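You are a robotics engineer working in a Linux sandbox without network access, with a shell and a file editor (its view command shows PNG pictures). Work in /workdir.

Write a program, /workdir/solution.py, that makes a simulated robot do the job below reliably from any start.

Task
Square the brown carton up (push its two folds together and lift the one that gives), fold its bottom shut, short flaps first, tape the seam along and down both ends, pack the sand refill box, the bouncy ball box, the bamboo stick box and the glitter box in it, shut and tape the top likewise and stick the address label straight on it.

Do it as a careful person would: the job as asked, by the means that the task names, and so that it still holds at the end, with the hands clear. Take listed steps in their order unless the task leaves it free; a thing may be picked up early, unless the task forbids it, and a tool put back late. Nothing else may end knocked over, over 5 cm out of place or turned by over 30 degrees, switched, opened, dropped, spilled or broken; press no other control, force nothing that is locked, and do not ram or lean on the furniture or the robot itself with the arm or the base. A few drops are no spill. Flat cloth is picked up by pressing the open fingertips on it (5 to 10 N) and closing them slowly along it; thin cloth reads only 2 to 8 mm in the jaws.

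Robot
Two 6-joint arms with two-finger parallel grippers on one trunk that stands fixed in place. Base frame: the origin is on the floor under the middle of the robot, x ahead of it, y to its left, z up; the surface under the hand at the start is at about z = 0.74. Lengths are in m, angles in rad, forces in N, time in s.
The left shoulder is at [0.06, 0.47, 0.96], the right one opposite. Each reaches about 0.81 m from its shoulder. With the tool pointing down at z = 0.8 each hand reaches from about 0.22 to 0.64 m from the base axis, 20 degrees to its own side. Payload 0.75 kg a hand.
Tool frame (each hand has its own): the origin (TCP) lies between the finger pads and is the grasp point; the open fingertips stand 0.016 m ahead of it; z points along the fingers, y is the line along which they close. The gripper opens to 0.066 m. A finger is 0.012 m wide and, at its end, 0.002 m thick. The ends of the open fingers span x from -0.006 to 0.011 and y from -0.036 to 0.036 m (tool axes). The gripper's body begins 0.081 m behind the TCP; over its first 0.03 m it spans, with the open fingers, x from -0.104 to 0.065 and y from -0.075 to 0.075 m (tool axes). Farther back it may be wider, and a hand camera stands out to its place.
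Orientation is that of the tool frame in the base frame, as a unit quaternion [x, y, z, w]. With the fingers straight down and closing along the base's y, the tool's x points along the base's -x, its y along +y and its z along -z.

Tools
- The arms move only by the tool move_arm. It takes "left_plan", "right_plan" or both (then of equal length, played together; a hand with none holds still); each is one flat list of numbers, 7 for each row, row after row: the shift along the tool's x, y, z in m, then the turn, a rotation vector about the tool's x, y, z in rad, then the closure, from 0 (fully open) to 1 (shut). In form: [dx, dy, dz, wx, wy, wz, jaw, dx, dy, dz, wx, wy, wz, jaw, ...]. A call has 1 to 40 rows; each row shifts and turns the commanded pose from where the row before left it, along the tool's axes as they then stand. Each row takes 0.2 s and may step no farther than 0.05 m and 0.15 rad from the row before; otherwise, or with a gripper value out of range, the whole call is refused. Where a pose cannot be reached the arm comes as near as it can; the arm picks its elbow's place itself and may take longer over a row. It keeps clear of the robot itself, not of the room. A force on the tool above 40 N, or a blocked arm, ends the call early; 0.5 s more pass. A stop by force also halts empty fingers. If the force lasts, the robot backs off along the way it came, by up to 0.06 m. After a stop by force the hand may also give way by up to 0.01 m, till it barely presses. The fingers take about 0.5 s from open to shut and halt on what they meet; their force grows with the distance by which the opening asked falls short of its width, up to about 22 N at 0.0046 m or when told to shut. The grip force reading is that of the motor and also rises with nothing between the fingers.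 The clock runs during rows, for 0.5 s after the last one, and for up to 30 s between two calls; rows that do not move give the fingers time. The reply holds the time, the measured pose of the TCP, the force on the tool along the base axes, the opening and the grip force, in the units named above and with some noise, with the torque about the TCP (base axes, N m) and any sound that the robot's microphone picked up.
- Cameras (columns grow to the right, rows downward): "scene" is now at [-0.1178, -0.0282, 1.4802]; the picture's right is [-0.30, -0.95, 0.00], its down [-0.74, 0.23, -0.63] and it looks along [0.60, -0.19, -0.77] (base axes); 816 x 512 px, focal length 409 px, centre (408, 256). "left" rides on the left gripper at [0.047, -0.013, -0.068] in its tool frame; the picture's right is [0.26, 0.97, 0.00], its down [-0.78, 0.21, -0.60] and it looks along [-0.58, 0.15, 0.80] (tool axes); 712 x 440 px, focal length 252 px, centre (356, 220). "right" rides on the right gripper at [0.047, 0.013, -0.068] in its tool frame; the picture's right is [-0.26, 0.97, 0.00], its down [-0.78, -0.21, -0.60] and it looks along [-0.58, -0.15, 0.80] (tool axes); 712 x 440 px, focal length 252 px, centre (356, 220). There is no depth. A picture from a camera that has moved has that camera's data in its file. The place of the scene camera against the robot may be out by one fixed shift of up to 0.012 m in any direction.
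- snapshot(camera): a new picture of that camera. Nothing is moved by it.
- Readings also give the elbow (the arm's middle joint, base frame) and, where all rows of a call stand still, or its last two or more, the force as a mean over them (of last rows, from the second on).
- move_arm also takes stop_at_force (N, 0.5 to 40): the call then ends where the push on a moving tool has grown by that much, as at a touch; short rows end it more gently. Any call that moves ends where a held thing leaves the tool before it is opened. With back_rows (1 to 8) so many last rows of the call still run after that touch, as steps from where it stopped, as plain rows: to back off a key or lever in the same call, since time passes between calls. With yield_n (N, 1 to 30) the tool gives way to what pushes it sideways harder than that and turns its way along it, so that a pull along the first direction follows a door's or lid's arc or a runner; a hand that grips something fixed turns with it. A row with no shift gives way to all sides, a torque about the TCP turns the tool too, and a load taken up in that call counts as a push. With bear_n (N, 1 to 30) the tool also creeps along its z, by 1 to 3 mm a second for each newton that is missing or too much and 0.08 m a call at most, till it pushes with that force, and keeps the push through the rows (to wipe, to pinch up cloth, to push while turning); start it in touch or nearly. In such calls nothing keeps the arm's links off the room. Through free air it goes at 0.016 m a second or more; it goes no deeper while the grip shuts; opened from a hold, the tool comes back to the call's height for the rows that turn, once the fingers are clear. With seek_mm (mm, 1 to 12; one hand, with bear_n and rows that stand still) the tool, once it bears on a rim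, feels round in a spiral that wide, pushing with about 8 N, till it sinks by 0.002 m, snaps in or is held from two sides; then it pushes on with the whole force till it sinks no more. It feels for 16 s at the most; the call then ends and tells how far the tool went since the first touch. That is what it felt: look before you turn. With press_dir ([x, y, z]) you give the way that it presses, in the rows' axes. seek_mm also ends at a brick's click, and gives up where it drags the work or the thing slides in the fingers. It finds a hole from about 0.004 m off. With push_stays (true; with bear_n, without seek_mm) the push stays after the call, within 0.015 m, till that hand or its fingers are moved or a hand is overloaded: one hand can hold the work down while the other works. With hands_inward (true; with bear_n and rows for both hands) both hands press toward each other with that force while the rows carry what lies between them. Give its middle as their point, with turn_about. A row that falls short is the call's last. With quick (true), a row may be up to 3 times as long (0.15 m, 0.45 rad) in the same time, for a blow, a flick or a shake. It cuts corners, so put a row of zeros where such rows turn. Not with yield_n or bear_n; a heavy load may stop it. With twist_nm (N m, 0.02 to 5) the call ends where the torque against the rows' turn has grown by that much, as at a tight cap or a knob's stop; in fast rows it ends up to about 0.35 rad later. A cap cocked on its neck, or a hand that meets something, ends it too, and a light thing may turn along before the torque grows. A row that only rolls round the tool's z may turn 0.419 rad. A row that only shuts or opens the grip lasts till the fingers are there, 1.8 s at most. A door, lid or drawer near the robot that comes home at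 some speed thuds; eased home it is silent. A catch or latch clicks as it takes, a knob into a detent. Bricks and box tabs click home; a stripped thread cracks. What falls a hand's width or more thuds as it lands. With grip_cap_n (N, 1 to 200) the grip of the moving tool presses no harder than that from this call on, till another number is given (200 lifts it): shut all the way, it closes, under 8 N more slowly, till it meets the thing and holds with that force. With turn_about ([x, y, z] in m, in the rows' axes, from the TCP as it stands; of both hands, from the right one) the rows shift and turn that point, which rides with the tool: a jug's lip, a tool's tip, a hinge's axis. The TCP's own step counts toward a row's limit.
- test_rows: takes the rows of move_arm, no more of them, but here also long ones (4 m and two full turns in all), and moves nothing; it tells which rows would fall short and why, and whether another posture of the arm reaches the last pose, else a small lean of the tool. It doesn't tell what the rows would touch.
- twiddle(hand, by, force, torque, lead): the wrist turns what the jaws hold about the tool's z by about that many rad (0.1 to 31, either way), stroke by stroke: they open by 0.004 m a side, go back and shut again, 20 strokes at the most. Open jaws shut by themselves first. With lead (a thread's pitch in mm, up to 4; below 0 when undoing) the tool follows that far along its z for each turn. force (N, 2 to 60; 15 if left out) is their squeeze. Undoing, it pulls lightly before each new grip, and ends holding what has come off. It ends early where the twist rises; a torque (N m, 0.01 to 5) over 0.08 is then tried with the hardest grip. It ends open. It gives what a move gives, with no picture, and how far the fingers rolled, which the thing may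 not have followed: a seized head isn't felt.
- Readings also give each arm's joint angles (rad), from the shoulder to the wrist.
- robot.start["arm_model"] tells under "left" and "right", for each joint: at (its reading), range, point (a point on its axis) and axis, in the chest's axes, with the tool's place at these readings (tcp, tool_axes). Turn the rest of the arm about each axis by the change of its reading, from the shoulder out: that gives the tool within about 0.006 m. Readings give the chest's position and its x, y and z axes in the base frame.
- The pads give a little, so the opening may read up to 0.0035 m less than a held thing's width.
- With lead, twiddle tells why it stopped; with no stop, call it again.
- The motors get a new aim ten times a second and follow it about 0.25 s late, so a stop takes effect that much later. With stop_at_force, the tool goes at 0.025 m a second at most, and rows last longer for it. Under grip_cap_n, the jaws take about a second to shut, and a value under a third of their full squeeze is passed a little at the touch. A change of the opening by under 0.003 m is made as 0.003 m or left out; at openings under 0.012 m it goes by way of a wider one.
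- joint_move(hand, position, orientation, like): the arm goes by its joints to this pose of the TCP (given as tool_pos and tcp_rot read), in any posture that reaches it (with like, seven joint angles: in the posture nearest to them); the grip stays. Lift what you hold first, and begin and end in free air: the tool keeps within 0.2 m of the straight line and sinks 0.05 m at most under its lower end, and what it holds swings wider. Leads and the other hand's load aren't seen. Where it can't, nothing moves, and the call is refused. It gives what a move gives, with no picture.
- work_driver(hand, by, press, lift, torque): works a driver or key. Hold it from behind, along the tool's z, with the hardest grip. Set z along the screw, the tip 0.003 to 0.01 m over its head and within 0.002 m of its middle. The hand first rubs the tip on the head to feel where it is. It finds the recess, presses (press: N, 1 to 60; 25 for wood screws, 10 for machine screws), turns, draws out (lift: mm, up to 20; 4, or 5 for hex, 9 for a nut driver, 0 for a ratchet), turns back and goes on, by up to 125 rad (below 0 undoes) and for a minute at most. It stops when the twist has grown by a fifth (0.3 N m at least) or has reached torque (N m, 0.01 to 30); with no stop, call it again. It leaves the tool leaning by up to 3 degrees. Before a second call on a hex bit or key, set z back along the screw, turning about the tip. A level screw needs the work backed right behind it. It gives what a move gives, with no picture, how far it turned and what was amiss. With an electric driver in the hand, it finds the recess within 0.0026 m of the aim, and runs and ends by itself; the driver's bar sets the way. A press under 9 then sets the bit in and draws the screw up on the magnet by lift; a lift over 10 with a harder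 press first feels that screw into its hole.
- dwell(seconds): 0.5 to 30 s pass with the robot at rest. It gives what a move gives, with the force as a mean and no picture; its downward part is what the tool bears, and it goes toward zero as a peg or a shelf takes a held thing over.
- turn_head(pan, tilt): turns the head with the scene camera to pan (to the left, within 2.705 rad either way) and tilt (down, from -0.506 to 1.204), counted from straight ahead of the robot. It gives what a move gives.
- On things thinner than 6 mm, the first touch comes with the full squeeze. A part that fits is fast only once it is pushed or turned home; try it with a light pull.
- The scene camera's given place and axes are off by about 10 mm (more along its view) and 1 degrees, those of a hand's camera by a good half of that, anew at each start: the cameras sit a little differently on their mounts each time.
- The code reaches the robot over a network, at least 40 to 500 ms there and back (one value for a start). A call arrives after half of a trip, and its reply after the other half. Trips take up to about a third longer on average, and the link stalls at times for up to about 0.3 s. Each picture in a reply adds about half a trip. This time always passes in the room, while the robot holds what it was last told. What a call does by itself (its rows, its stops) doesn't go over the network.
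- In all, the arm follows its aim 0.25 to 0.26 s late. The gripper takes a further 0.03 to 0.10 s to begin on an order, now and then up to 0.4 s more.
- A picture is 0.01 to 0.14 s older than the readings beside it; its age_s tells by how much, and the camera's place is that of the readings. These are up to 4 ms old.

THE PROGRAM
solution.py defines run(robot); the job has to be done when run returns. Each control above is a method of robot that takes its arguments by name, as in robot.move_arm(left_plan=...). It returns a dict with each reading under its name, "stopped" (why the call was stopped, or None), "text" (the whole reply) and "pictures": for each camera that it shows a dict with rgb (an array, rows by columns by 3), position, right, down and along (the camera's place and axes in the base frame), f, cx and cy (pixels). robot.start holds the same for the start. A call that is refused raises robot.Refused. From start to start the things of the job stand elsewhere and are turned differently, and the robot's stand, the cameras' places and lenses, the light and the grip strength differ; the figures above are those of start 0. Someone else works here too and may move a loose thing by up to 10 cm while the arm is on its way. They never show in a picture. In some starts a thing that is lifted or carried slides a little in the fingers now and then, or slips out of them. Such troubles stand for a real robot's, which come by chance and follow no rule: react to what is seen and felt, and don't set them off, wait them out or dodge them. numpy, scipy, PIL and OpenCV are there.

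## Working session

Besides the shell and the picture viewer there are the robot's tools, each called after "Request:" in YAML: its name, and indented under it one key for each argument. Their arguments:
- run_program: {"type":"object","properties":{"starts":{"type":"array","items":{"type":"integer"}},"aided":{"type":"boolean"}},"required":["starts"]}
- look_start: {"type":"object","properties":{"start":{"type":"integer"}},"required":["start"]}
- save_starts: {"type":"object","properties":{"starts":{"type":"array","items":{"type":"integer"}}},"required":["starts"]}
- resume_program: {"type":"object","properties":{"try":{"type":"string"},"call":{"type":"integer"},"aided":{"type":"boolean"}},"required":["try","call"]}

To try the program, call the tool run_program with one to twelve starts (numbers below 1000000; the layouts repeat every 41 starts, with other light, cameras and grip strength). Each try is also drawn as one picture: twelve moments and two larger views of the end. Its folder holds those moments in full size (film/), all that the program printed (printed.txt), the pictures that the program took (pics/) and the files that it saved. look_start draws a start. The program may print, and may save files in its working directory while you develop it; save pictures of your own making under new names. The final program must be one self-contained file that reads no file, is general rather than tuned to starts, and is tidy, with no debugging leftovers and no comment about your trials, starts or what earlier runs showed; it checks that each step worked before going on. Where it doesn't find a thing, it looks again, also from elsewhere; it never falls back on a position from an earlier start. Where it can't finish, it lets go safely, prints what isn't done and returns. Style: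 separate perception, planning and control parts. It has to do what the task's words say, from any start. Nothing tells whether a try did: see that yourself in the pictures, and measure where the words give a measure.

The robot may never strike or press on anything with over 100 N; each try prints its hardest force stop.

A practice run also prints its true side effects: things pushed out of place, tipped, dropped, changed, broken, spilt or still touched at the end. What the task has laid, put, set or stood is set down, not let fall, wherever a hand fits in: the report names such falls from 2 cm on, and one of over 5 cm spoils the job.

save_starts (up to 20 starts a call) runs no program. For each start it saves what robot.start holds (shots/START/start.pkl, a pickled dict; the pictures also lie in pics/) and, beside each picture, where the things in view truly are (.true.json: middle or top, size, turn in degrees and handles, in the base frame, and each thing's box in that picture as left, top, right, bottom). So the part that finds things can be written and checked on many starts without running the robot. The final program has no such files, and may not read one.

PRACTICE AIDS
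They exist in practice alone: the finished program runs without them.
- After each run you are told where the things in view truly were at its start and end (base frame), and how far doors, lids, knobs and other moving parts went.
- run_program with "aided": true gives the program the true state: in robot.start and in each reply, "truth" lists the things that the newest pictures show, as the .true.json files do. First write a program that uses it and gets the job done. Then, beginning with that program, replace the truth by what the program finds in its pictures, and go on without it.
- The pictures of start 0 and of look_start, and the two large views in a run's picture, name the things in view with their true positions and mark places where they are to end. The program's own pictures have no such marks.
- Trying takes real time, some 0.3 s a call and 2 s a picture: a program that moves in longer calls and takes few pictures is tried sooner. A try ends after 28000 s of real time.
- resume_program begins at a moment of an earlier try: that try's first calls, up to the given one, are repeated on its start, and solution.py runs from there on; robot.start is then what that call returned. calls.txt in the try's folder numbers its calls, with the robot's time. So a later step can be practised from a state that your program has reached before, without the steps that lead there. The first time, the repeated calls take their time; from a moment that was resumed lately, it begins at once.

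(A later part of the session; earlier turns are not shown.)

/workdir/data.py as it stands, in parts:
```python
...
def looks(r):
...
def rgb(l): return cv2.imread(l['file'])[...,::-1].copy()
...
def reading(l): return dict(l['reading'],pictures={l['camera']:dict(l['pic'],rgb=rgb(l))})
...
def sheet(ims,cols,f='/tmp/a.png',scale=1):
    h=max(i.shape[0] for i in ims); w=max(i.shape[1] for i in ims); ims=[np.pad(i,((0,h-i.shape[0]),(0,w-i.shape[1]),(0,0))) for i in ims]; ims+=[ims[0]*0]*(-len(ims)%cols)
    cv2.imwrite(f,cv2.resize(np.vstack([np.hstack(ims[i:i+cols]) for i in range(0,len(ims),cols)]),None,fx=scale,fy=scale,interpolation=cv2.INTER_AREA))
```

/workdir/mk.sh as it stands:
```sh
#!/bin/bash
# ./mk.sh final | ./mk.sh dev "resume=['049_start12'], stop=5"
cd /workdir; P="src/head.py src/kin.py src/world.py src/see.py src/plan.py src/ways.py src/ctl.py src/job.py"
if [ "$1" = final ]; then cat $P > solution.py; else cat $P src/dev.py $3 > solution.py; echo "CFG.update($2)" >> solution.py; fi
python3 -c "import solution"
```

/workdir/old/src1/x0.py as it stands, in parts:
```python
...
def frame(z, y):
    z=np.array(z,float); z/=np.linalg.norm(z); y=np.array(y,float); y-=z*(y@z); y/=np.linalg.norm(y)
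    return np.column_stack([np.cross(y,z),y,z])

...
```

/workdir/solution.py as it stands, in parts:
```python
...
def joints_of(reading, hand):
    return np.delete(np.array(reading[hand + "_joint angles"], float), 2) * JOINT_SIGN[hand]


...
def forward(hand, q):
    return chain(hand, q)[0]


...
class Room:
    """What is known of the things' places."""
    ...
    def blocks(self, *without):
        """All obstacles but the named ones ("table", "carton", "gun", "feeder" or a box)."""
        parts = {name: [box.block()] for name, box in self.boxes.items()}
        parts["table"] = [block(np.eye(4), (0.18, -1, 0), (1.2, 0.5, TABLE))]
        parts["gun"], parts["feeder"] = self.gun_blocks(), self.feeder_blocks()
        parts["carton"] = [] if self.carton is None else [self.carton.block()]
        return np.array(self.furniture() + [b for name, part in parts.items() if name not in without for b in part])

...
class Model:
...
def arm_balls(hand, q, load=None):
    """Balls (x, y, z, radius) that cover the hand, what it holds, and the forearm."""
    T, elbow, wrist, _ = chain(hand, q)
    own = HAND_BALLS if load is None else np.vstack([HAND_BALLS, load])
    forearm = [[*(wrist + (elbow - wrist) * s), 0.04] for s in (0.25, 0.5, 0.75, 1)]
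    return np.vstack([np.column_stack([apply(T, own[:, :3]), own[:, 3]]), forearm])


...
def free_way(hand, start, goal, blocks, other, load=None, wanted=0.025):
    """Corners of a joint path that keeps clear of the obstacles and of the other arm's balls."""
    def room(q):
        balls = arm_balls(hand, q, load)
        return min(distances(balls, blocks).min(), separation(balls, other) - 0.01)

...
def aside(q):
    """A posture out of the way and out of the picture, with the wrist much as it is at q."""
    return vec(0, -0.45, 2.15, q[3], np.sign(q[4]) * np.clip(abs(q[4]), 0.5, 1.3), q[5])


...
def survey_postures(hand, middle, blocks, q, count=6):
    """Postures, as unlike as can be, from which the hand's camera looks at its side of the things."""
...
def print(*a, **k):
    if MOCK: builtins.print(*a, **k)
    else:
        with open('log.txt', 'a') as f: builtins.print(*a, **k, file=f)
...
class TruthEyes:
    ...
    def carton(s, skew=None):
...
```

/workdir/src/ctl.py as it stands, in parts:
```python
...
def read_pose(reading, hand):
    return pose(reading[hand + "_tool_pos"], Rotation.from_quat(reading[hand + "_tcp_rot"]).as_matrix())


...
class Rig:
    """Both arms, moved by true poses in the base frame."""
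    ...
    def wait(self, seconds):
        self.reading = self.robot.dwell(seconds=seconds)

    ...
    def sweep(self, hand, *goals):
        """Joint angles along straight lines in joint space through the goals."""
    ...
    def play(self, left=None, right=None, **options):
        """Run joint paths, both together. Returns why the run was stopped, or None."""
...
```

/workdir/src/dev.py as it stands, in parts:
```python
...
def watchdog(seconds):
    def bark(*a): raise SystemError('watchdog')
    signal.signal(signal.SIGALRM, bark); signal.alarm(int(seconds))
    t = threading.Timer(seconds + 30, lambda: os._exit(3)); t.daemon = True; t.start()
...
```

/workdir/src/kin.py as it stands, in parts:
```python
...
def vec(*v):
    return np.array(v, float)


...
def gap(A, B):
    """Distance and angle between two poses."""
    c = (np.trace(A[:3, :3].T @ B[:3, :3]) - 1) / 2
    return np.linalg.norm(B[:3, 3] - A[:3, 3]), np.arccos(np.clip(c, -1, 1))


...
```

```bash
cd /workdir && sed -n 271,531p src/job.py
```

```text
            self.eyes.carton()

    def turn_over(self):
        merit, place = best_place(partial(packing_merit, self.room), places_round(0.38, -0.085, ON_BOTTOM, 105, (0.012, 0.02, 6)), 0.5)
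        if merit <= 0:
            raise Trouble("there is no place at which to pack the carton")
        self.carry(partial(turning_over, place=place))
        self.room.carton = Carton(place, flaps=[[0] * 4, [90] * 4])
        if not near(self.eyes.carton().frame, place, 0.04, 0.3):
            raise Trouble("the carton does not stand")

    def set_for_shutting(self):
        place = self.shutting_place(ON_BOTTOM)
        self.carry(partial(sliding, place=place, height=0.02))
        self.room.carton.frame = place
        self.eyes.carton()

    # the flaps

    def spread_flaps(self):
        """Bend the long flaps outward, so that the hand fits between them."""
        rig = self.rig
        for seconds in (6, 12, 20):
            rig.set_jaw("left", 0.04)
            rig.set_jaw("right", 0)
            carton = self.reach_runs(lambda c: spreading_runs(c.rim(), c.flaps[0, 3]))
            far, own, first = partial(spread_far, carton.rim()), partial(spread_near, carton.rim()), carton.flaps[0, 3]
            rig.go(left=backed(far(first), 0.05), right=own(30))
            rig.settle(*HANDS)
            rig.go(left=far(first), right=own(12), shift=0.015)
            rig.grip(left=0)
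            shares = np.linspace(0, 1, 8)
            rig.go(left=[far(first - s * (53 + first)) for s in shares], right=[own(5 - 62 * s) for s in shares], shift=0.008)
            rig.wait(seconds)
            rig.go(left=[far(-42), far(-25), far(-25)], right=[lifted(own(a), -0.003) for a in (-42, -20, 35)], shift=0.015)
            rig.grip(left=0.03)
            rig.go(left=backed(far(-25), 0.07), right=lifted(own(35), 0.06))
            self.room.carton = self.room.carton.with_flaps(long=-22)
            if self.eyes.carton().flaps[0, 1::2].max() < -13:
                return
        raise Trouble("the long flaps do not stay spread")

    def fold_short_flaps(self):
        rig = self.rig
        rig.set_jaw("left", JAW_SPAN)
        rig.set_jaw("right", JAW_SPAN)
        angles = np.linspace(0, 145 if self.room.carton.frame[2, 3] > ON_BOTTOM + 0.03 else 128, 13)
        for _ in range(3):
            rim = self.reach_runs(lambda c: [[push_short(c.rim(), h, a) for a in (-28, *angles[::3])] for h in HANDS]).rim()
            rig.go(**{h: push_short(rim, h, -15) for h in HANDS})
            rig.settle(*HANDS)
            rig.go(**{h: [push_short(rim, h, a) for a in angles] for h in HANDS}, shift=0.008)
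            rig.wait(5)
            rig.go(**{h: [push_short(rim, h, a) for a in (110, 85, 60)] + [lifted(push_short(rim, h, 20), 0.04)] for h in HANDS})
            self.room.carton = self.room.carton.with_flaps(short=70)
            if self.eyes.carton().flaps[0, ::2].min() > 55:
                return
        raise Trouble("the short flaps do not stay down")

    def fold_long_flaps(self):
        rig = self.rig
        rig.set_jaw("left", JAW_SPAN)
        rig.set_jaw("right", JAW_SPAN)

        def options(carton):
            rim, (_, near_angle, _, far_angle) = carton.rim(), carton.flaps[0]
            far, clear = partial(pinch_far, rim), press_short(rim, 35, -0.05)
            return {"left": [(None, [backed(clear, 0.07), clear, press_short(rim, 106), far(far_angle), far(25), far(68),
                                     backed(far(55), 0.06)])],
                    "right": [(yaw, [lifted(hold_shorts(rim, yaw, 50), 0.055), hold_shorts(rim, yaw, 104)]
                               + [push_near(rim, yaw, a) for a in (near_angle - 25, 98)]) for yaw in (-14, 14, 0, -25, 25)]}

        carton, keys = self.reach_carton(options)
        rim, (_, near_angle, _, far_angle) = carton.rim(), carton.flaps[0]
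        far, own, hold = partial(pinch_far, rim), partial(push_near, rim, keys["right"]), partial(hold_shorts, rim, keys["right"])
        rig.go(left=press_short(rim, 35, -0.05), right=hold(45))
        rig.settle(*HANDS)
        rig.go(left=[press_short(rim, 60, -0.044), press_short(rim, 85), press_short(rim, 106)], shift=0.008)
        rig.go(right=[hold(a) for a in (60, 75, 90, 104)], shift=0.008)
        rig.go(left=[press_short(rim, 70), far(far_angle)], shift=0.012)
        rig.grip(left=0)
        rig.go(left=[far(a) for a in np.linspace(far_angle, 38, 6)], shift=0.008)
        above = lifted(hold(104), 0.11)
        rig.go(right=above)
        rig.set_jaw("right", 0)
        rig.go(left=[far(50), far(60), far(70)], right=[above, lifted(own(near_angle - 25), 0.05), own(near_angle - 25)])
        rig.go(right=[own(a) for a in np.linspace(near_angle, 98, 8)], shift=0.01)
        rig.wait(3)
        rig.go(left=far(52))
        rig.grip(left=0.03)
        rig.go(left=backed(far(50), 0.06))
        rig.go(right=[own(70), own(40), lifted(own(10), 0.02)], shift=0.02)
        self.room.carton = carton.with_flaps(short=84, long=45)
        if self.eyes.carton().flaps[0, 1::2].min() < 28:
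            raise Trouble("the long flaps do not stay down")

    # taping

    def take_gun(self):
        rig, room = self.rig, self.room
        rig.set_jaw("right", JAW_SPAN)
        for _ in range(4):
            planned = room.gun
            grip = planned @ GUN_GRIP
            self.reach(("gun", "table"), right=[(None, [backed(grip, 0.06), grip, lifted(grip, 0.035)])])
            if near(self.eyes.gun("right"), planned):
                break
        grip = room.gun @ GUN_GRIP
        self.gun_home = room.gun if self.gun_home is None else self.gun_home
        rig.go(right=backed(grip, 0.04))
        rig.settle("right")
        rig.go(right=grip, shift=0.015)
        rig.settle("right")
        rig.grip(right=0)
        rig.go(right=lifted(grip, 0.035), shift=0.015)
        room.gun = None
        self.gun_grip = self.eyes.grip_on_gun()
        rig.arms["right"].load = balls_in_hand(self.gun_grip, GUN_BALLS)

    def put_gun_back(self):
        rig, put = self.rig, self.gun_home @ self.gun_grip
        self.reach(("table",), stay=True, right=[(None, [lifted(put, 0.035), put, backed(put, 0.06)])])
        rig.go(right=lifted(put, 0.015))
        rig.go(right=lifted(put, 0.001), shift=0.005)
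        rig.grip(right=0.05)
        rig.go(right=backed(put, 0.06))
        rig.arms["right"].load, self.room.gun = None, self.gun_home

    def tape(self):
        rig = self.rig
        self.take_gun()
        rig.set_jaw("left", JAW_SPAN)
        rim = self.reach_runs(lambda c: ([hold_longs(c.rim(), 0.085), hold_longs(c.rim(), 0)],
                                         [gun_at(c.rim(), *key) @ self.gun_grip for key in TAPE_KEYS]), ("carton", "table")).rim()
        rig.go(left=[hold_longs(rim, 0.06, y=-0.006), hold_longs(rim, 0.03, y=-0.004)], shift=0.01)
        rig.set_jaw("left", 0.05)
        rig.go(left=hold_longs(rim, -0.008), shift=0.006)
        gun = Taping(rig, rim, self.gun_grip)
        gun.up_first_wall()
        gun.onto_top()
        rig.go(left=hold_longs(rim, 0.05, 0.12))
        rig.set_jaw("left", 0)
        self.room.carton = self.room.carton.with_flaps(90, 90)
        self.reach(("carton",), stay=True, left=[(None, [hold_beside_seam(rim, 0.04), hold_beside_seam(rim, 0)])])
        rig.go(left=hold_beside_seam(rim, -0.011), shift=0.01)
        gun.along_top()
        gun.down_last_wall()
        gun.tear_off()
        rig.go(left=hold_beside_seam(rim, 0.08))
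        self.put_gun_back()
        if self.eyes.carton().flaps[0, 1::2].min() < 80:
            raise Trouble("the tape does not hold")

    # the label

    def label(self):
        rig, room = self.rig, self.room
        rig.set_jaw("left", 0.03)
        rig.set_jaw("right", 0.054)
        rim, blocks = room.carton.rim(), room.blocks("carton")
        kinds = [(yaw, pitch, flip) for yaw, pitch, flip in product((0, -20, 20, -40), (25, 32), (1, -1))
                 if best_merit("left", laying_run(rim, yaw, flip), blocks) > 0]
        yaw, pitch, flip = self.reach(("feeder",), left=[(kind, peeling_run(room.feeder, *kind)) for kind in kinds])["left"]
        run = peeling_run(self.eyes.label(), yaw, pitch, flip)
        rig.go(left=run[1])
        rig.settle("left")
        rig.go(left=run[2], shift=0.007)
        rig.grip(left=0)
        rig.go(left=run[3:], shift=0.012)
        rig.arms["left"].load = np.array([[0, 0, 0.06, 0.04], [0, -0.03 * flip, 0.09, 0.04]])
        rim = self.reach_runs(lambda c: (laying_run(c.rim(), yaw, flip), [dab(c.rim(), -0.09, 0.06), dab(c.rim(), -0.03, 0)])).rim()
        rig.arms["left"].load = None
        run = laying_run(rim, yaw, flip)
        rig.go(left=run[0])
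        rig.settle(*HANDS)
        rig.go(left=run[1:], shift=0.006)
        rig.go(right=[dab(rim, -0.03, 0.02), dab(rim, -0.03, -0.004)], shift=0.012)
        rig.grip(left=0.013)
        rig.go(left=[shifted(run[-1], rim[:3, :3] @ (0.025, 0, 0.002)), backed(run[-1], 0.1)], shift=0.01)
        rig.go(right=[dab(rim, x, z) for x in (-0.03, -0.005, 0.02, 0.04, 0.058, -0.042) for z in (0.012, -0.006, -0.006, 0.012)], shift=0.02)
        rig.go(right=dab(rim, -0.05, 0.07))
        self.eyes.carton()


class Taping:
    """Rolls the held gun over the seam. Places are the roller's x and z in the rim frame, and the gun's pitch."""

    def __init__(self, rig, rim, grip):
        self.rig, self.rim, self.grip = rig, rim, grip
        self.roller = apply(inv(grip), ROLLER)
        self.key, self.trim, self.shift = vec(*TAPE_KEYS[0], 0, 0), vec(0, 0, 0.007), 0.0
        self.brace = rig.arms["left"].aim
        rig.heard("rip")

    def where(self):
        return apply(inv(self.rim) @ self.rig.pose("right"), self.roller) - self.shift * EX

    def roll(self, *keys, step=0.006):
        """Move through keys (x, z, pitch, force along x, force along z); True if more tape was laid."""
        rig, keys, run = self.rig, [self.key] + [vec(*key) for key in keys], []
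        for a, b in zip(keys, keys[1:]):
            n = int(max(1, np.ceil(np.abs((b - a) / (step, step, 5, 2.5, 2.5)).max())))
            run += [a + (b - a) * (i + 1) / n for i in range(n)]
        self.key, rim = keys[-1], self.rim @ pose(self.trim + self.shift * EX)
        way = rig.solve("right", [gun_at(rim, *key[:3]) @ self.grip for key in run])
        forces = [rim[:3, :3] @ (key[3], 0, key[4]) for key in run]
        rig.play(right=[pushing("right", q, self.roller, force) for q, force in zip(way, forces)],
                 left=[pushing("left", self.brace, (0, 0, TIP), -0.7 * force * (1, 1, 0)) for force in forces])
        x, z, _, force_x, force_z = self.key
        free = vec(force_x == 0, 1, force_z == 0)
        self.trim = np.clip(self.trim - 0.6 * free * (self.where() - (x, 0, z)), -0.018, 0.018)
        return rig.heard("rip")

    def up_first_wall(self):
        self.roll((-0.15, -0.04, -55, 0, 0), (-0.13, TAPE_DOWN, -55, 0, 0), step=0.012)
        for push in (5, 7.5, 10, 12.5, 15):
            if self.roll((-ON_WALL, TAPE_DOWN, -55, push, 0)):
                break
        else:
            raise Trouble("the tape does not stick")
        self.roll((-ON_WALL, -0.04, -55, push + 1.5, 0), (-ON_WALL, -0.024, -55, push + 1.5, 0))
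        self.roll((-ON_WALL, -0.004, -52, push + 1.5, 0))
        self.shift = np.clip(self.where()[0] + ON_WALL - 0.002, -0.01, 0.015)

    def onto_top(self):
        self.roll((-ON_WALL, 0.007, -38, 4, 0), (-0.109, 0.019, -18, 1, 0), (-0.1, ON_TOP + 0.005, -10, 0, 0))
        for x in (-0.088, -0.078, -0.066):
            self.roll((x, ON_TOP + 0.005, -3, 0, 0))
            if self.where()[0] > -0.096:
                self.roll((x + 0.004, ON_TOP, 0, 1, -3), (x + 0.014, ON_TOP, 1, 1, -6.5), (-0.05, ON_TOP, 2, 0, -6.5))
                if self.where()[2] > ON_TOP - 0.01:
                    return
            self.roll((self.where()[0] - 0.003, 0.032, -3, 0, 0))
        raise Trouble("the tape gun does not get onto the top")

    def along_top(self):
        self.brace = self.rig.arms["left"].aim
        for x, pitch in ((0.0, 8), (0.05, 15), (0.093, 24)):
            self.roll((x, ON_TOP, pitch, 0, -6.5), step=0.008)

    def down_last_wall(self):
        self.roll((0.103, ON_TOP, 38, 0, -2), (0.116, 0.014, 53, 0, 0), (0.128, 0.004, 62, 0, 0), (0.128, -0.008, 62, 0, 0))
        for push in (8, 12):
            laid = [self.roll((ON_WALL, z, 62, -push, 0)) for z in (-0.008, -0.028, TAPE_DOWN)]
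            if any(laid[1:]):
                return
            self.roll((0.128, TAPE_DOWN, 62, 0, 0), (0.128, -0.008, 62, 0, 0))

    def tear_off(self):
        self.roll((0.13, self.key[1], 45, 0, 0), (0.14, self.key[1], 32, 0, 0), (0.16, 0, 30, 0, 0), (0.17, 0.08, 30, 0, 0), step=0.012)


def run(robot):
    job = Job(robot)
    todo = job.steps()
    for i, (name, step) in enumerate(todo):
        try:
            step()
        except (Trouble, robot.Refused) as why:
            print(f"Stopped, because {why}. Not done: {', '.join(name for name, _ in todo[i:])}.")
            return
```

```bash
cd /workdir && cat src/dev.py mock.py data.py p1.py
```

```text
# ================================================================ development only
import os, json, pickle, signal, threading, builtins, time, traceback
np.set_printoptions(precision=3, suppress=True, linewidth=200)
MOCK = 'MOCK' in os.environ
CFG = dict(resume=None, stop=None, watch=3000, truth=True, verbose=(), keep=False, extra=False)
def print(*a, **k):
    if MOCK: builtins.print(*a, **k)
    else:
        with open('log.txt', 'a') as f: builtins.print(*a, **k, file=f)
import sys, types
if __name__ != 'solution':
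    _m = sys.modules['solution'] = types.ModuleType('solution')
    for _k, _v in list(globals().items()):
        if isinstance(_v, type) and _v.__module__ == __name__: _v.__module__ = 'solution'; setattr(_m, _k, _v)
def watchdog(seconds):
    def bark(*a): raise SystemError('watchdog')
    signal.signal(signal.SIGALRM, bark); signal.alarm(int(seconds))
    t = threading.Timer(seconds + 30, lambda: os._exit(3)); t.daemon = True; t.start()
OFFS = {12: ((16,-1,-12,-50,15,25), (-14,0,-7,31,20,4)), 21: ((11,-9,5,-67,-28,-71), (8,-13,26,13,-66,30)), 24: ((-9,8,-17,41,20,-82), (-13,-4,1,24,4,24))}
def which(robot):
    p = vec(*robot.start['left_tool_pos'])
    for n in range(200):
        f = f'/workdir/shots/{n}/start.pkl'
        if os.path.exists(f) and np.linalg.norm(pickle.load(open(f, 'rb'))['left_tool_pos'] - p) < 0.002: return n
def mm(v): return '[' + ' '.join('%.0f' % x for x in np.ravel(v) * 1000) + ']'
def nn(v): return '[' + ' '.join('%.0f' % x for x in np.ravel(v)) + ']'
def describe(c):
    F = c.frame
    return 'at%s yaw%.0f up%.2f th%.0f fl%s%s' % (mm(F[:3, 3]), deg(yaw_of(F)), F[2, 2], deg(c.skew), nn(c.flaps[0]), '' if np.abs(c.flaps[1]).max() < 4 or c.flaps[1].min() > 86 else nn(c.flaps[1]))
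WALLS = ('left', 'front', 'right', 'back')
def true_carton(things, flipped=False, skew=None, flaps=None):
    D = {t['name']: t for t in things if t['name'].startswith('brown carton') and 'inside' not in t['name']}
    th = [t['now'] if 'back' not in k else 180 - t['now'] for k, t in D.items() if k.endswith('wall')]
    th = rad(th[0]) if th else skew
    fl = np.zeros((2, 4)) if flaps is None else np.array(flaps)
    if flipped: fl = fl[::-1][:, [0, 3, 2, 1]]
    names = []
    for k, w in enumerate(WALLS):
        names.append('brown carton' + ('' if w == 'front' else f' {w} wall'))
        for e, end in enumerate(('bottom', 'top')):
            names.append(f'brown carton {w} {end} flap')
            if names[-1] in D: fl[e, k] = D[names[-1]]['now']
    M = Carton(np.eye(4), th, fl).panels().mean(axis=1)
    P = np.array([m for m, n in zip(M, names) if n in D]); Q = np.array([D[n]['centre'] for n in names if n in D])
    if len(P) < 3: return None
    R = Rotation.align_vectors(Q - Q.mean(0), P - P.mean(0))[0].as_matrix(); F = pose(Q.mean(0) - R @ P.mean(0), R)
    if F[2, 2] < -0.5: F, fl = F @ pose(R=rot_x(np.pi)), fl[::-1][:, [0, 3, 2, 1]]
    return Carton(F, th, fl)
def true_box(t):
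    F = level(*t['centre'], rad(t['yaw'] + 90)); return Box(F, BOX_SIZES[t['name']])
def true_gun(t): return level(*t['handles'][0], rad(t['yaw']))
def true_label(t):
    yaw = wrap(rad(t['yaw'] + 90), np.pi); return level(*t['centre'], yaw)
class Spy:
    def __init__(s, robot): s.r, s.n, s.start, s.Refused, s.t, s.pics = robot, 0, robot.start, robot.Refused, robot.start.get('t', 0), 0
    def __getattr__(s, k):
        def call(**kw):
            s.n += 1
            o = getattr(s.r, k)(**kw); s.t = o.get('t', s.t); s.pics += k == 'snapshot'
            if k == 'snapshot' and not MOCK:
                pic = o['pictures'][kw['camera']]; job = s.job
                rec = dict(camera=kw['camera'], n=s.n, step=s.step, tag=[f.name for f in traceback.extract_stack()][-7:-1], reading={a: b for a, b in {**job.rig.reading, **o}.items() if a not in ('pictures', 'text')}, loads={h: job.rig.arms[h].load for h in HANDS}, pic={a: b for a, b in pic.items() if a != 'rgb'},
                           room=job.room.__dict__, offsets={h: job.rig.arms[h].offset for h in HANDS}, jpg=cv2.imencode('.png', np.asarray(pic['rgb']))[1] if CFG['keep'] else None)
                with open('looks.pkl', 'ab') as f: pickle.dump(rec, f)
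            for l in o.get('text', '').split('\n'):
                if 'heard' in l and not MOCK: print('   t%.1f' % s.t, l)
            if o.get('stopped'): print('   t%.1f STOP' % s.t, o['stopped'][:110])
            return o
        return call
def hands(rig):
    return ' '.join('%s%se%sF%so%.0f' % (h[0], mm(apply(rig.pose(h), (0, 0, TIP))), mm(rig.pose(h)[:3, 3] - rig.aim(h)[:3, 3]), nn(rig.force(h)), rig.opening(h) * 1000) for h in HANDS)
class TruthEyes:
    def __init__(s, robot, rig, room): s.robot, s.rig, s.room, s.seen, s.flipped = robot, rig, room, {}, False
    def snap(s, c='scene'):
        o = s.robot.snapshot(camera=c); s.now = o.get('truth') or []; s.seen.update({t['name']: t for t in s.now}); return s.now
    def survey(s, stand_back):
        n = which(s.robot); room = s.room
        if not MOCK and CFG['stop'] != 1:
            for h, o in zip(HANDS, OFFS[n]): s.rig.set_offset(h, vec(*o) / 1000)
        s.seen = {t['name']: t for c in ('scene', 'left', 'right') for t in json.load(open(f'/workdir/shots/{n}/pics/000_{c}.true.json'))['things']}
        room.carton = true_carton(s.seen.values()); room.boxes = {n: true_box(s.seen[n]) for n in BOX_SIZES if n in s.seen}
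        room.feeder = true_label(s.seen['address label']); room.leaflet_front = 0.69
        room.carton = Carton.lying_on(level(*room.carton.ground()[:2, 3], TABLE, yaw_of(room.carton.ground())), room.carton.skew)
        stand_back()
        if not MOCK: s.robot.turn_head(pan=-0.15, tilt=1.0); s.snap()
        room.gun = true_gun(s.seen['red tape gun']) if 'red tape gun' in s.seen else level(0.38, min(-0.478, room.carton.frame[1, 3] - 0.3), GUN_Z, 0.1)
        if CFG['stop'] == 1:
            for h in HANDS:
                P = survey_postures(h, room.carton.frame[:3, 3], room.blocks(), s.rig.arms[h].aim)
                for q in P: s.rig.travel(room.blocks(), **{h: q}); s.snap(h)
                stand_back()
            s.snap()
    def carton(s, skew=None):
        old = s.room.carton
        if MOCK:
            if skew is not None: s.room.carton = Carton.lying_on(old.ground(), skew)
            return s.room.carton
        if CFG['extra']: s.snap('left'); s.snap('right')
        c = true_carton(s.snap(), old.frame[2, 3] < ON_BOTTOM + 0.02 and old.frame[2, 2] > 0.5, old.skew, old.flaps)
        print('t%.0f' % s.robot.t, 'carton', describe(c), hands(s.rig))
        if c.frame[2, 2] > 0.95: c.frame = level(*c.frame[:3, 3], yaw_of(c.frame))
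        elif abs(c.frame[2, 2]) < 0.1: c = Carton.lying_on(level(*c.ground()[:2, 3], TABLE, yaw_of(c.ground())), c.skew)
        s.room.carton = c; return c
    def box(s, name, camera='scene'):
        old = s.room.boxes[name]
        if not MOCK and name in [t['name'] for t in s.snap(camera)]:
            b = true_box(s.seen[name])
            if gap(b.frame, old.frame)[1] > np.pi / 2: b.frame = b.frame @ level(0, 0, 0, np.pi)
            s.room.boxes[name] = b; print('t%.0f' % s.robot.t, name, mm(b.frame[:3, 3]), 'moved', mm(b.frame[:3, 3] - old.frame[:3, 3]), '%.0f' % deg(gap(b.frame, old.frame)[1]))
        return s.room.boxes[name]
    def gun(s, camera='scene'):
        if not MOCK: s.snap(camera); s.room.gun = true_gun(s.seen['red tape gun'])
        return s.room.gun
    def label(s):
        if not MOCK: s.snap('left')
        return s.room.feeder
    def grip_on_gun(s):
        if not MOCK:
            s.snap('right'); g = s.seen['red tape gun']; G = s.rig.pose('right') @ inv(GUN_GRIP)
            print('   gun in hand', mm(G[:3, :3].T @ (g['centre'] - apply(G, [0.0938, 0.0169, 0]))), mm(G[:3, :3].T @ (g['handles'][0] - G[:3, 3])))
        return GUN_GRIP
_roll = Taping.roll
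def _logged_roll(s, *keys, **k):
    r = _roll(s, *keys, **k)
    if not MOCK: print('t%.0f' % s.rig.robot.t, 'roll', mm(s.key[:2]), nn(s.key[2:]), 'at', mm(s.where()), 'trim', mm(s.trim), 'sh%.0f' % (s.shift * 1000), r)
    return r
Taping.roll = _logged_roll
_play = Rig.play
def _logged_play(s, *a, **k):
    r = _play(s, *a, **k)
    if s.verbose and not MOCK:
        extra = ''
        if s.verbose > 1:
            o = s.robot.snapshot(camera='scene'); c = true_carton(o['truth'], False, np.pi / 2); extra = describe(c) if c else ''
            if s.robot.step == 14: extra = [(t['centre'], t['yaw'], t['tilt'], t['size']) for t in o['truth'] if t['name'] == 'address label']
        print('  t%.1f' % s.robot.t, hands(s), extra)
    return r
Rig.play, Rig.verbose = _logged_play, 0
_choose = choose
def run(robot):
    global Eyes
    watchdog(CFG['watch']); t0 = time.time()
    if CFG['truth']: Eyes = TruthEyes
    robot = Spy(robot); job = robot.job = Job(robot); todo = job.steps(); first = 0; saved = {}
    if CFG['resume'] and not MOCK:
        for run_name in CFG['resume']:
            D = pickle.load(open(f'/workdir/runs/{run_name}/states.pkl', 'rb'))
            miss = {i: abs(d['t'] - robot.t) + 100 * np.abs(d['q'] - joints_of(job.rig.reading, 'left')).max() for i, d in D.items()}
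            first = min(miss, key=miss.get)
            if miss[first] < 3: break
        else: raise SystemError('no state')
        saved = {i: d for i, d in D.items() if i <= first}; d = pickle.loads(D[first]['state']); robot.n = D[first]['n'] + robot.n
        for h in HANDS: job.rig.arms[h].__dict__.update(d['arms'][h])
        job.room.__dict__.update(d['room']); job.__dict__.update(d['job']); job.eyes.__dict__.update(d['eyes'])
    for i, (name, step) in enumerate(todo):
        if i < first: continue
        keep = lambda o, *skip: {k: v for k, v in o.__dict__.items() if k not in ('robot', 'rig', 'room', 'eyes')}
        if not MOCK:
            saved[i] = dict(t=robot.t, n=robot.n, q=joints_of(job.rig.reading, 'left'), state=pickle.dumps(dict(arms={h: a.__dict__ for h, a in job.rig.arms.items()}, room=job.room.__dict__, job=keep(job), eyes=keep(job.eyes))))
            pickle.dump(saved, open('states.pkl', 'wb'))
        print('## %d %s: t%.0f call %d pics %d real %.0f' % (i, name, robot.t, robot.n, robot.pics, time.time() - t0))
        if CFG['stop'] is not None and i >= CFG['stop']: return
        robot.step = i; job.rig.verbose = dict(CFG['verbose']).get(i, 0)
        try: step()
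        except (Trouble, robot.Refused) as why:
            print('!! TROUBLE t%.0f' % robot.t, name, why, [f'{f.name}:{f.lineno}' for f in traceback.extract_tb(why.__traceback__)][1:]); return
    print('## done t%.0f call %d real %.0f' % (robot.t, robot.n, time.time() - t0))
"""kinematic dry run: python3 mock.py START..."""
import os,sys,pickle,json,numpy as np
from scipy.spatial.transform import Rotation
os.environ['MOCK']='1'
import solution as S
class Mock:
    class Refused(Exception): pass
    def __init__(s,n):
        s.start=pickle.load(open(f'shots/{n}/start.pkl','rb')); s.t=0; s.o=dict(s.start,text='heard: rip',stopped=None,pictures={}); s.n=0
        s.T={h:S.pose(s.o[h+'_tool_pos'],Rotation.from_quat(s.o[h+'_tcp_rot']).as_matrix()) for h in S.HANDS}
        s.q={h:S.joints_of(s.o,h) for h in s.T}; s.job=None
    def move_arm(s,**kw):
        s.n+=1
        for h in s.T:
            if h+'_plan' not in kw: continue
            rows=np.array(kw[h+'_plan']).reshape(-1,7); assert 1<=len(rows)<=40
            for i,r in enumerate(rows):
                assert np.linalg.norm(r[:3])<=0.05 and np.linalg.norm(r[3:6])<=0.15,r
                s.T[h]=s.T[h]@S.pose(r[:3],S.turn(r[3:6]))
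                q=S.inverse(h,s.T[h],s.q[h],0.0)
                if q is None: print('!! UNREACHABLE',h,'call',s.n,'row',i,s.T[h][:3,3].round(3),s.T[h][:3,2].round(2))
                else:
                    if np.abs(q-s.q[h]).max()>0.6: print('!! JUMP',h,'call',s.n,'row',i,s.q[h].round(2),q.round(2))
                    s.q[h]=q
            s.o[h+'_tool_pos']=list(s.T[h][:3,3]); s.o[h+'_tcp_rot']=list(Rotation.from_matrix(s.T[h][:3,:3]).as_quat())
            s.o[h+'_joint angles']=list(np.insert(s.q[h]*S.JOINT_SIGN[h],2,0)); s.o[h+'_opening']=round(0.066*(1-rows[-1,6]),3) or 0.047
        sep=S.separation(*[S.arm_balls(h,s.q[h]) for h in s.T])
        if sep<0.005: print('!! CLOSE %.3f'%sep,'call',s.n)
        s.t+=0.7+0.2*len(rows); s.o['t']=s.t
        return dict(s.o)
    def joint_move(s,hand,position,orientation,like):
        s.T[hand]=S.pose(position,Rotation.from_quat(orientation).as_matrix()); s.q[hand]=np.delete(like,2)*S.JOINT_SIGN[hand]; s.t+=2; print('   jump',hand)
        return s.move_arm(**{hand+'_plan':[0]*6+[1-s.o[hand+'_opening']/0.066]})
    def dwell(s,seconds): s.t+=seconds; s.o['t']=s.t; return dict(s.o)
    def __getattr__(s,k): return lambda **kw: dict(s.o)
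if __name__=='__main__':
    import io,contextlib
    S.CFG.update(truth=True,resume=None,stop=int(os.environ.get('STOP',99)))
    _c=S.Rig.begin
    def begin(rig,blocks,work,options,goals):
        m={h:round(float(S.choose(h,o,work,rig.arms[h].aim)[0]),2) for h,o in options.items()}
        if min(m.values())<0.45: print('   low merit',m)
        return _c(rig,blocks,work,options,goals)
    S.Rig.begin=begin
    _p=S.Rig.press
    def press(rig,hand,poses,point,force):
        r=_p(rig,hand,poses,point,force); room=rig.room; g=poses[-1]@S.inv(poses[0])@room.carton.ground(); room.carton=S.Carton.lying_on(g,room.carton.skew); print('   dragged',hand,S.mm(g[:3,3]),round(S.deg(S.yaw_of(g)))); return r
    S.Rig.press=press
    _i=S.Job.__init__
    def init(j,r): _i(j,r); j.rig.room=j.room
    S.Job.__init__=init
    verbose='-v' in sys.argv
    for n in [int(a) for a in sys.argv[1:] if a!='-v']:
        m=Mock(n); b=io.StringIO()
        try:
            with contextlib.redirect_stdout(b): S.run(m)
        finally:
            L=b.getvalue().splitlines()
            if verbose: print('\n'.join(L))
            else:
                out=[]; step=''
                for l in L:
                    if l.startswith('## '): step=l.split()[1]
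                    else: out.append(step+':'+' '.join(l.split())[:150])
                print(n,'t',round(m.t),' | '.join(out[:14]))
import pickle,glob,os,numpy as np,cv2,solution
def looks(r):
    L=[]; f=open(f'runs/{r}/looks.pkl','rb')
    while True:
        try: L.append(pickle.load(f))
        except EOFError: break
    files=[p for p in sorted(glob.glob(f'runs/{r}/pics/*.png')) if not os.path.basename(p).startswith('000')]
    files=files[len(files)-len(L):]
    for l,p in zip(L,files): l['file']=p; assert l['camera'] in p,(l['camera'],p)
    S=solution; last={h:S.aside(np.array([0,0,0,0,1.,0])) for h in S.HANDS}
    for i,l in enumerate(L):
        if 'left_joint angles' in l['reading']: continue
        q=dict(last)
        for m in L[max(0,i-2):i+3]:
            h=m['camera']
            if h!='scene' and (m is l or (abs(m['n']-l['n'])<=2 and 'carton' in m['tag'] and 'carton' in l['tag'])):
                p=m['pic']; T=S.pose(p['position'],S.axes(p['along'],p['down']))@S.inv(CAM[h]); P=S.postures(h,T,-0.1)
                if P: q[h]=min(P,key=lambda a:abs(a[3])+abs(a[5])+9*(a[4]<0)*(m['step']==0))
        for h in S.HANDS: l['reading'][h+'_joint angles']=np.insert(q[h]*S.JOINT_SIGN[h],2,0); l['reading'][h+'_opening']=0.066
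    return L
CAM={h:solution.pose([0.047,-s*0.013,-0.068],solution.axes([-0.58,s*0.15,0.8],[-0.78,s*0.21,-0.6])) for h,s in (('left',1),('right',-1))}
def rgb(l): return cv2.imread(l['file'])[...,::-1].copy()
import json
def reading(l): return dict(l['reading'],pictures={l['camera']:dict(l['pic'],rgb=rgb(l))})
def view(l,cal=np.zeros(30),loads=None): return solution.View(l['camera'],reading(l),cal,loads or dict(left=None,right=None))
def truth(r,L=None):
    n=int(r.split('start')[1]); T={}
    if os.path.exists(f'shots/{n}'): T={t['name']:t for c in ('scene','left','right') for t in json.load(open(f'shots/{n}/pics/000_{c}.true.json'))['things']}
    for l in L or []:
        for t in l['reading'].get('truth') or []: T[t['name']]=t
    return T
def draw(v,sights,reach=4,zoom=1):
    im=np.clip(v.rgb,0,255).astype(np.uint8)[...,::-1].copy(); im[v.blind>0]=im[v.blind>0]*0.7+np.array([70,0,0])
    im=cv2.resize(im,None,fx=zoom,fy=zoom,interpolation=cv2.INTER_CUBIC)
    for s in sights:
        if s[0] is not v: continue
        o=solution.Outline(*s); off,c=o.match(reach); ok=o.agreement()
        for uv,n,d,cc,k,outer in zip(o.uv,o.normal,off,c,ok,o.outer):
            p=lambda u:tuple(((u*zoom-0.5)*8).astype(int))
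            if cc>0.1: cv2.line(im,p(uv),p(uv+n*d),(0,255,255),1,cv2.LINE_AA,3)
            cv2.circle(im,p(uv),8,((0,160,0) if outer else (255,120,0)) if k else (0,0,255),-1,cv2.LINE_AA,3)
    return im
def sheet(ims,cols,f='/tmp/a.png',scale=1):
    h=max(i.shape[0] for i in ims); w=max(i.shape[1] for i in ims); ims=[np.pad(i,((0,h-i.shape[0]),(0,w-i.shape[1]),(0,0))) for i in ims]; ims+=[ims[0]*0]*(-len(ims)%cols)
    cv2.imwrite(f,cv2.resize(np.vstack([np.hstack(ims[i:i+cols]) for i in range(0,len(ims),cols)]),None,fx=scale,fy=scale,interpolation=cv2.INTER_AREA))
import sys,time
from data import *
from solution import *
from builtins import print
for n in sys.argv[1:]:
    r=f'056_start{n}'; L=looks(r); T=truth(r,L); t0=time.time(); V=[view(l) for l in L[1:]]; t1=time.time()
    true=dict(carton=carton_model(true_carton(T.values()),0.02),gun=gun_model(true_gun(T['red tape gun'])),label=label_model(true_label(T['address label'])),**{b:box_model(b,true_box(T[b])) for b in BOX_SIZES})
    x0={k:m.x.copy() for k,m in true.items()}
    cal=calibrated(V,list(true.values()),np.zeros(30)); t2=time.time()
    for v in V: v.calibrate(cal)
    print(n,'time %.1f %.1f'%(t1-t0,t2-t1),'L',mm(cal[:12]),'R',mm(cal[12:24]),'S',mm(cal[24:]))
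    print('   ',*[f"{k[:5]}{mm((m.x-x0[k])[:2])}{deg((m.x-x0[k])[2]):.1f} {m.support(V):.2f}" for k,m in true.items()], 'skew %.1f'%deg(true['carton'].x[3]))
    pickle.dump((cal,{k:m.x for k,m in true.items()}),open(f'v/cal{n}.pkl','wb'))
S=[s for m in true.values() for s in m.sights(V,m.x)]
sheet([draw(V[i],S) for i in (0,3,7,10)],2)
```

```bash
cd /workdir && ls runs | tail -12 && cat runs/056_start8/log.txt runs/056_start8/calls.txt | cut -c1-220; cat p4.py; cat mont.py
```

```text
050_start24
051_start12
052_start12
053_start12
054_start12
055_start12
056_start0
056_start1
056_start14
056_start22
056_start28
056_start8
## 0 look round: t0 call 0 pics 0 real 0
!! TROUBLE t38 look round an arm was stopped on its way ['look_round:1469', 'survey:2041', 'travel:1355', '_unhindered:1360']
1 4.0 s move_arm
2 5.1 s turn_head
3 5.2 s snapshot
4 8.8 s move_arm
5 8.9 s snapshot
6 12.9 s move_arm
7 12.9 s snapshot
8 16.8 s move_arm
9 16.9 s snapshot
10 20.3 s move_arm
11 20.3 s snapshot
12 23.7 s move_arm
13 23.8 s snapshot
14 27.6 s move_arm
15 27.6 s snapshot
16 32.0 s move_arm
17 37.6 s move_arm
import sys,time
from data import *
from solution import *
from builtins import print
def views():
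    for n in (0,1,8,14,22,28): L=looks(f'056_start{n}'); yield n,view(L[0]),truth(f'056_start{n}',L)
    for n in range(31) if len(sys.argv)>1 else ():
        yield n,View('scene',pickle.load(open(f'shots/{n}/start.pkl','rb')),np.zeros(30),dict(left=None,right=None)),truth(f'x_start{n}')
bad=[]
for n,v,T in views():
    t0=time.time(); out=[]; S=[]
    def rep(k,r,true,period):
        m,M=r
        if M is None: out.append(k+' none'); return
        S.extend(M.sights([v],M.x))
        if true is None: out.append(f'{k} {m:.2f}'); return
        e=M.x-true.x; ok=np.linalg.norm(e[:2])<0.04 and abs(wrap(e[2],period))<0.12; out.append(f"{k} {m:.2f}"+('' if ok else f' BAD{mm(e[:2])}{deg(wrap(e[2],period)):.0f}'))
    flat=Carton.lying_on(level(0,0,TABLE,0),rad(2))
    r=found(v,lambda:carton_model(flat,0.005),'card',TABLE,rad(np.arange(0,180,15))); tc=carton_model(true_carton(T.values())); rep('C',r,tc,np.pi)
    M=r[1]; y=tc.x[2]+wrap(M.x[2]-tc.x[2],np.pi); out.append('slot %.2f/%.2f'%tuple(slot_darkness(v,M.build(np.r_[M.x[:2],y+a,M.x[3]]).ground()) for a in (0,np.pi)))
    r=found(v,lambda:gun_model(np.eye(4)),'tape',GUN_Z+0.01,rad(np.arange(0,360,20))); rep('G',r,gun_model(true_gun(T['red tape gun'])) if 'red tape gun' in T else None,2*np.pi)
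    if r[1]:
        for c,p in r[1].shapes(r[1].x): v.blind|=v.painted(apply(v.inward,p))
    rep('L',found(v,lambda:label_model(pose(LABEL_Z*EZ)),'white',LABEL_Z,rad(np.arange(0,180,20)),8),label_model(true_label(T['address label'])),np.pi)
    for b,s in BOX_SIZES.items(): rep(b[:2],found(v,lambda:box_model(b,Box(pose((TABLE+s[2]/2)*EZ),s)),BOX_COLOURS[b],TABLE+0.02,rad(np.arange(0,180,20))),box_model(b,true_box(T[b])) if b in T else None,np.pi)
    print(n,*out,mm(table_bounds(v)),T.get('carton leaflet',{}).get('centre',''),'%.1fs'%(time.time()-t0))
    if any('BAD' in o or 'none' in o for o in out): bad.append(draw(v,S)[40:400,130:700])
if bad: sheet(bad[:9],3)
import sys
from PIL import Image
def mont(files, cols, out, scale=1.0, crop=None):
    ims=[Image.open(f).convert('RGB') for f in files]
    if crop: ims=[i.crop(crop) for i in ims]
    w=int(max(i.width for i in ims)*scale);h=int(max(i.height for i in ims)*scale)
    rows=(len(ims)+cols-1)//cols
    M=Image.new('RGB',(w*cols,h*rows))
    for k,i in enumerate(ims):
        M.paste(i.resize((int(i.width*scale),int(i.height*scale)),Image.LANCZOS),((k%cols)*w,(k//cols)*h))
    M.save(out)
if __name__=='__main__':
    mont(sys.argv[4:],int(sys.argv[2]),sys.argv[1],float(sys.argv[3]))
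```

```bash
cd /workdir && python3 - <<'E'
from data import *
ims=[]
for n in (0,14,22,28):
    L=looks(f'056_start{n}'); ims.append(rgb(L[0])[...,::-1])
sheet(ims,2)
E
```

```text
(no output)
```

View /tmp/a.png

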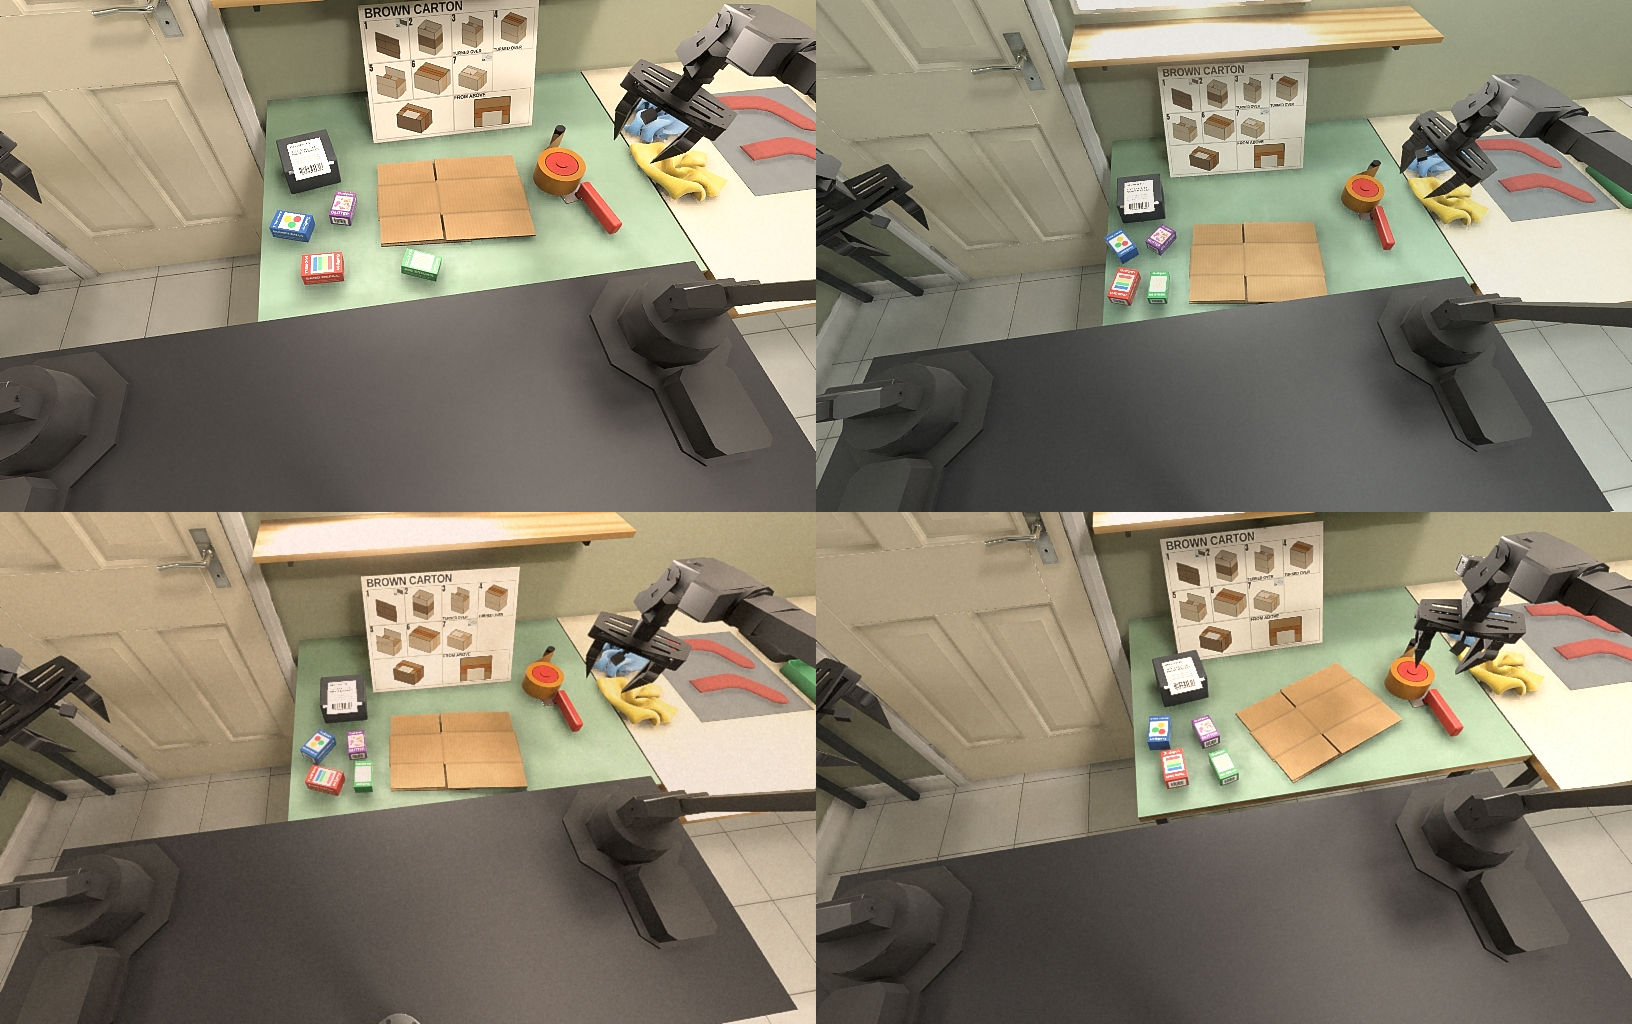

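```bash
cd /workdir && ls runs/056_start8 runs/056_start8/film; cat runs/056_start8/printed.txt | head; python3 - <<'E'
import os
os.environ['MOCK']='1'
from data import *
from solution import *
from builtins import print
L=looks('056_start8'); room=Room(); room.__dict__.update(L[-1]['room'])
q=aside(joints_of(L[0]['reading'],'right'))
print(q, joints_of(L[-1]['reading'],'right'))
for p in survey_postures('right',room.carton.frame[:3,3],room.blocks(),q): print(p, forward('right',p)[:3,3])
p=survey_postures('right',room.carton.frame[:3,3],room.blocks(),q)[0]
print(np.array(free_way('right',q,p,room.blocks(),arm_balls('left',aside(joints_of(L[-1]['reading'],'left'))))))
E
python3 mont.py /tmp/a.png 2 0.7 $(ls runs/056_start8/film/* | tail -4)
```

```text
runs/056_start8:
calls.txt
film
film.png
log.txt
looks.pkl
pics
printed.txt
solution.py
states.pkl

runs/056_start8/film:
00_0s.png
01_5s.png
02_5s.png
03_5s.png
04_13s.png
05_13s.png
06_20s.png
07_20s.png
08_28s.png
09_38s.png
10_38s.png
11_38s.png
[ 0.   -0.45  2.15  0.    1.    0.  ] [ 0.   -0.45  2.15  0.    1.    0.  ]
[-0.344  0.322  1.867  0.248  1.518 -1.43 ] [ 0.352 -0.522  0.888]
[ 0.475 -0.995  2.871 -0.396  0.749 -1.648] [ 0.234 -0.439  0.92 ]
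[ 1.317  0.251  2.199 -0.77   1.349 -1.618] [ 0.253 -0.268  0.882]
[-1.115 -0.085  2.699  0.953  1.155  1.566] [ 0.253 -0.525  0.882]
[ 0.192 -0.213  2.24   0.233  1.085  1.835] [ 0.319 -0.378  0.938]
[ 0.666  0.905  1.1   -0.105  2.038  1.613] [ 0.377 -0.244  0.849]
[[ 0.    -0.45   2.15   0.     1.     0.   ]
 [ 0.    -0.45   2.15   0.     1.     0.   ]
 [-0.172 -0.064  2.009  0.124  1.259 -0.715]
 [-0.344  0.322  1.867  0.248  1.518 -1.43 ]
 [-0.344  0.322  1.867  0.248  1.518 -1.43 ]]
```

View /tmp/a.png

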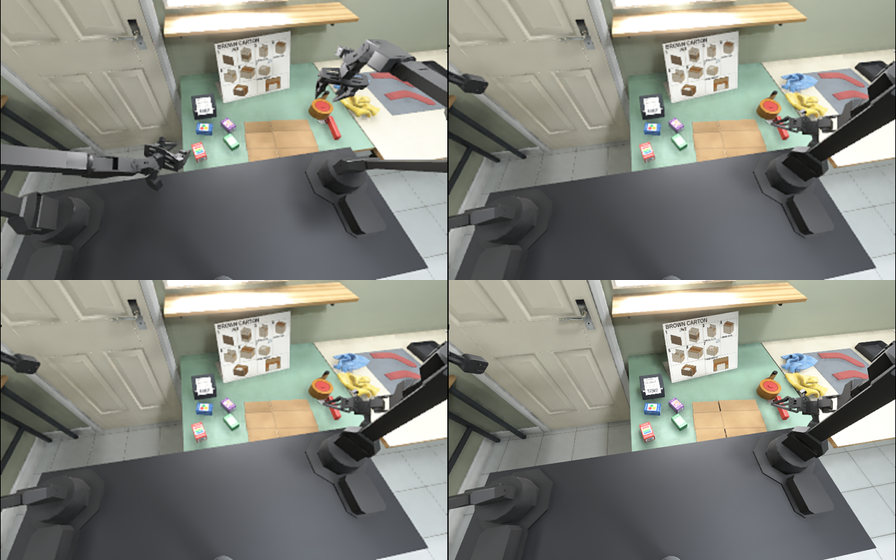

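```bash
cd /workdir && cat > /tmp/extra.py <<'E'
def run(robot):
    watchdog(200)
    rig = Rig(robot); print(joints_of(rig.reading,'right'), joints_of(rig.reading,'left'))
    a = vec(0,-0.45,2.15,0,1,0); b = vec(-0.344,0.322,1.867,0.248,1.518,-1.43)
    way = rig.sweep('right', (a+b)/2, b); print(len(way))
    print(rig.play(right=way)); print(rig.reading['text']); print(gap(read_pose(rig.reading,'right'), rig.arms['right'].command))
    rig.wait(1); print(joints_of(rig.reading,'right'))
E
./mk.sh dev "stop=1" /tmp/extra.py
```

```text
(no output)
```

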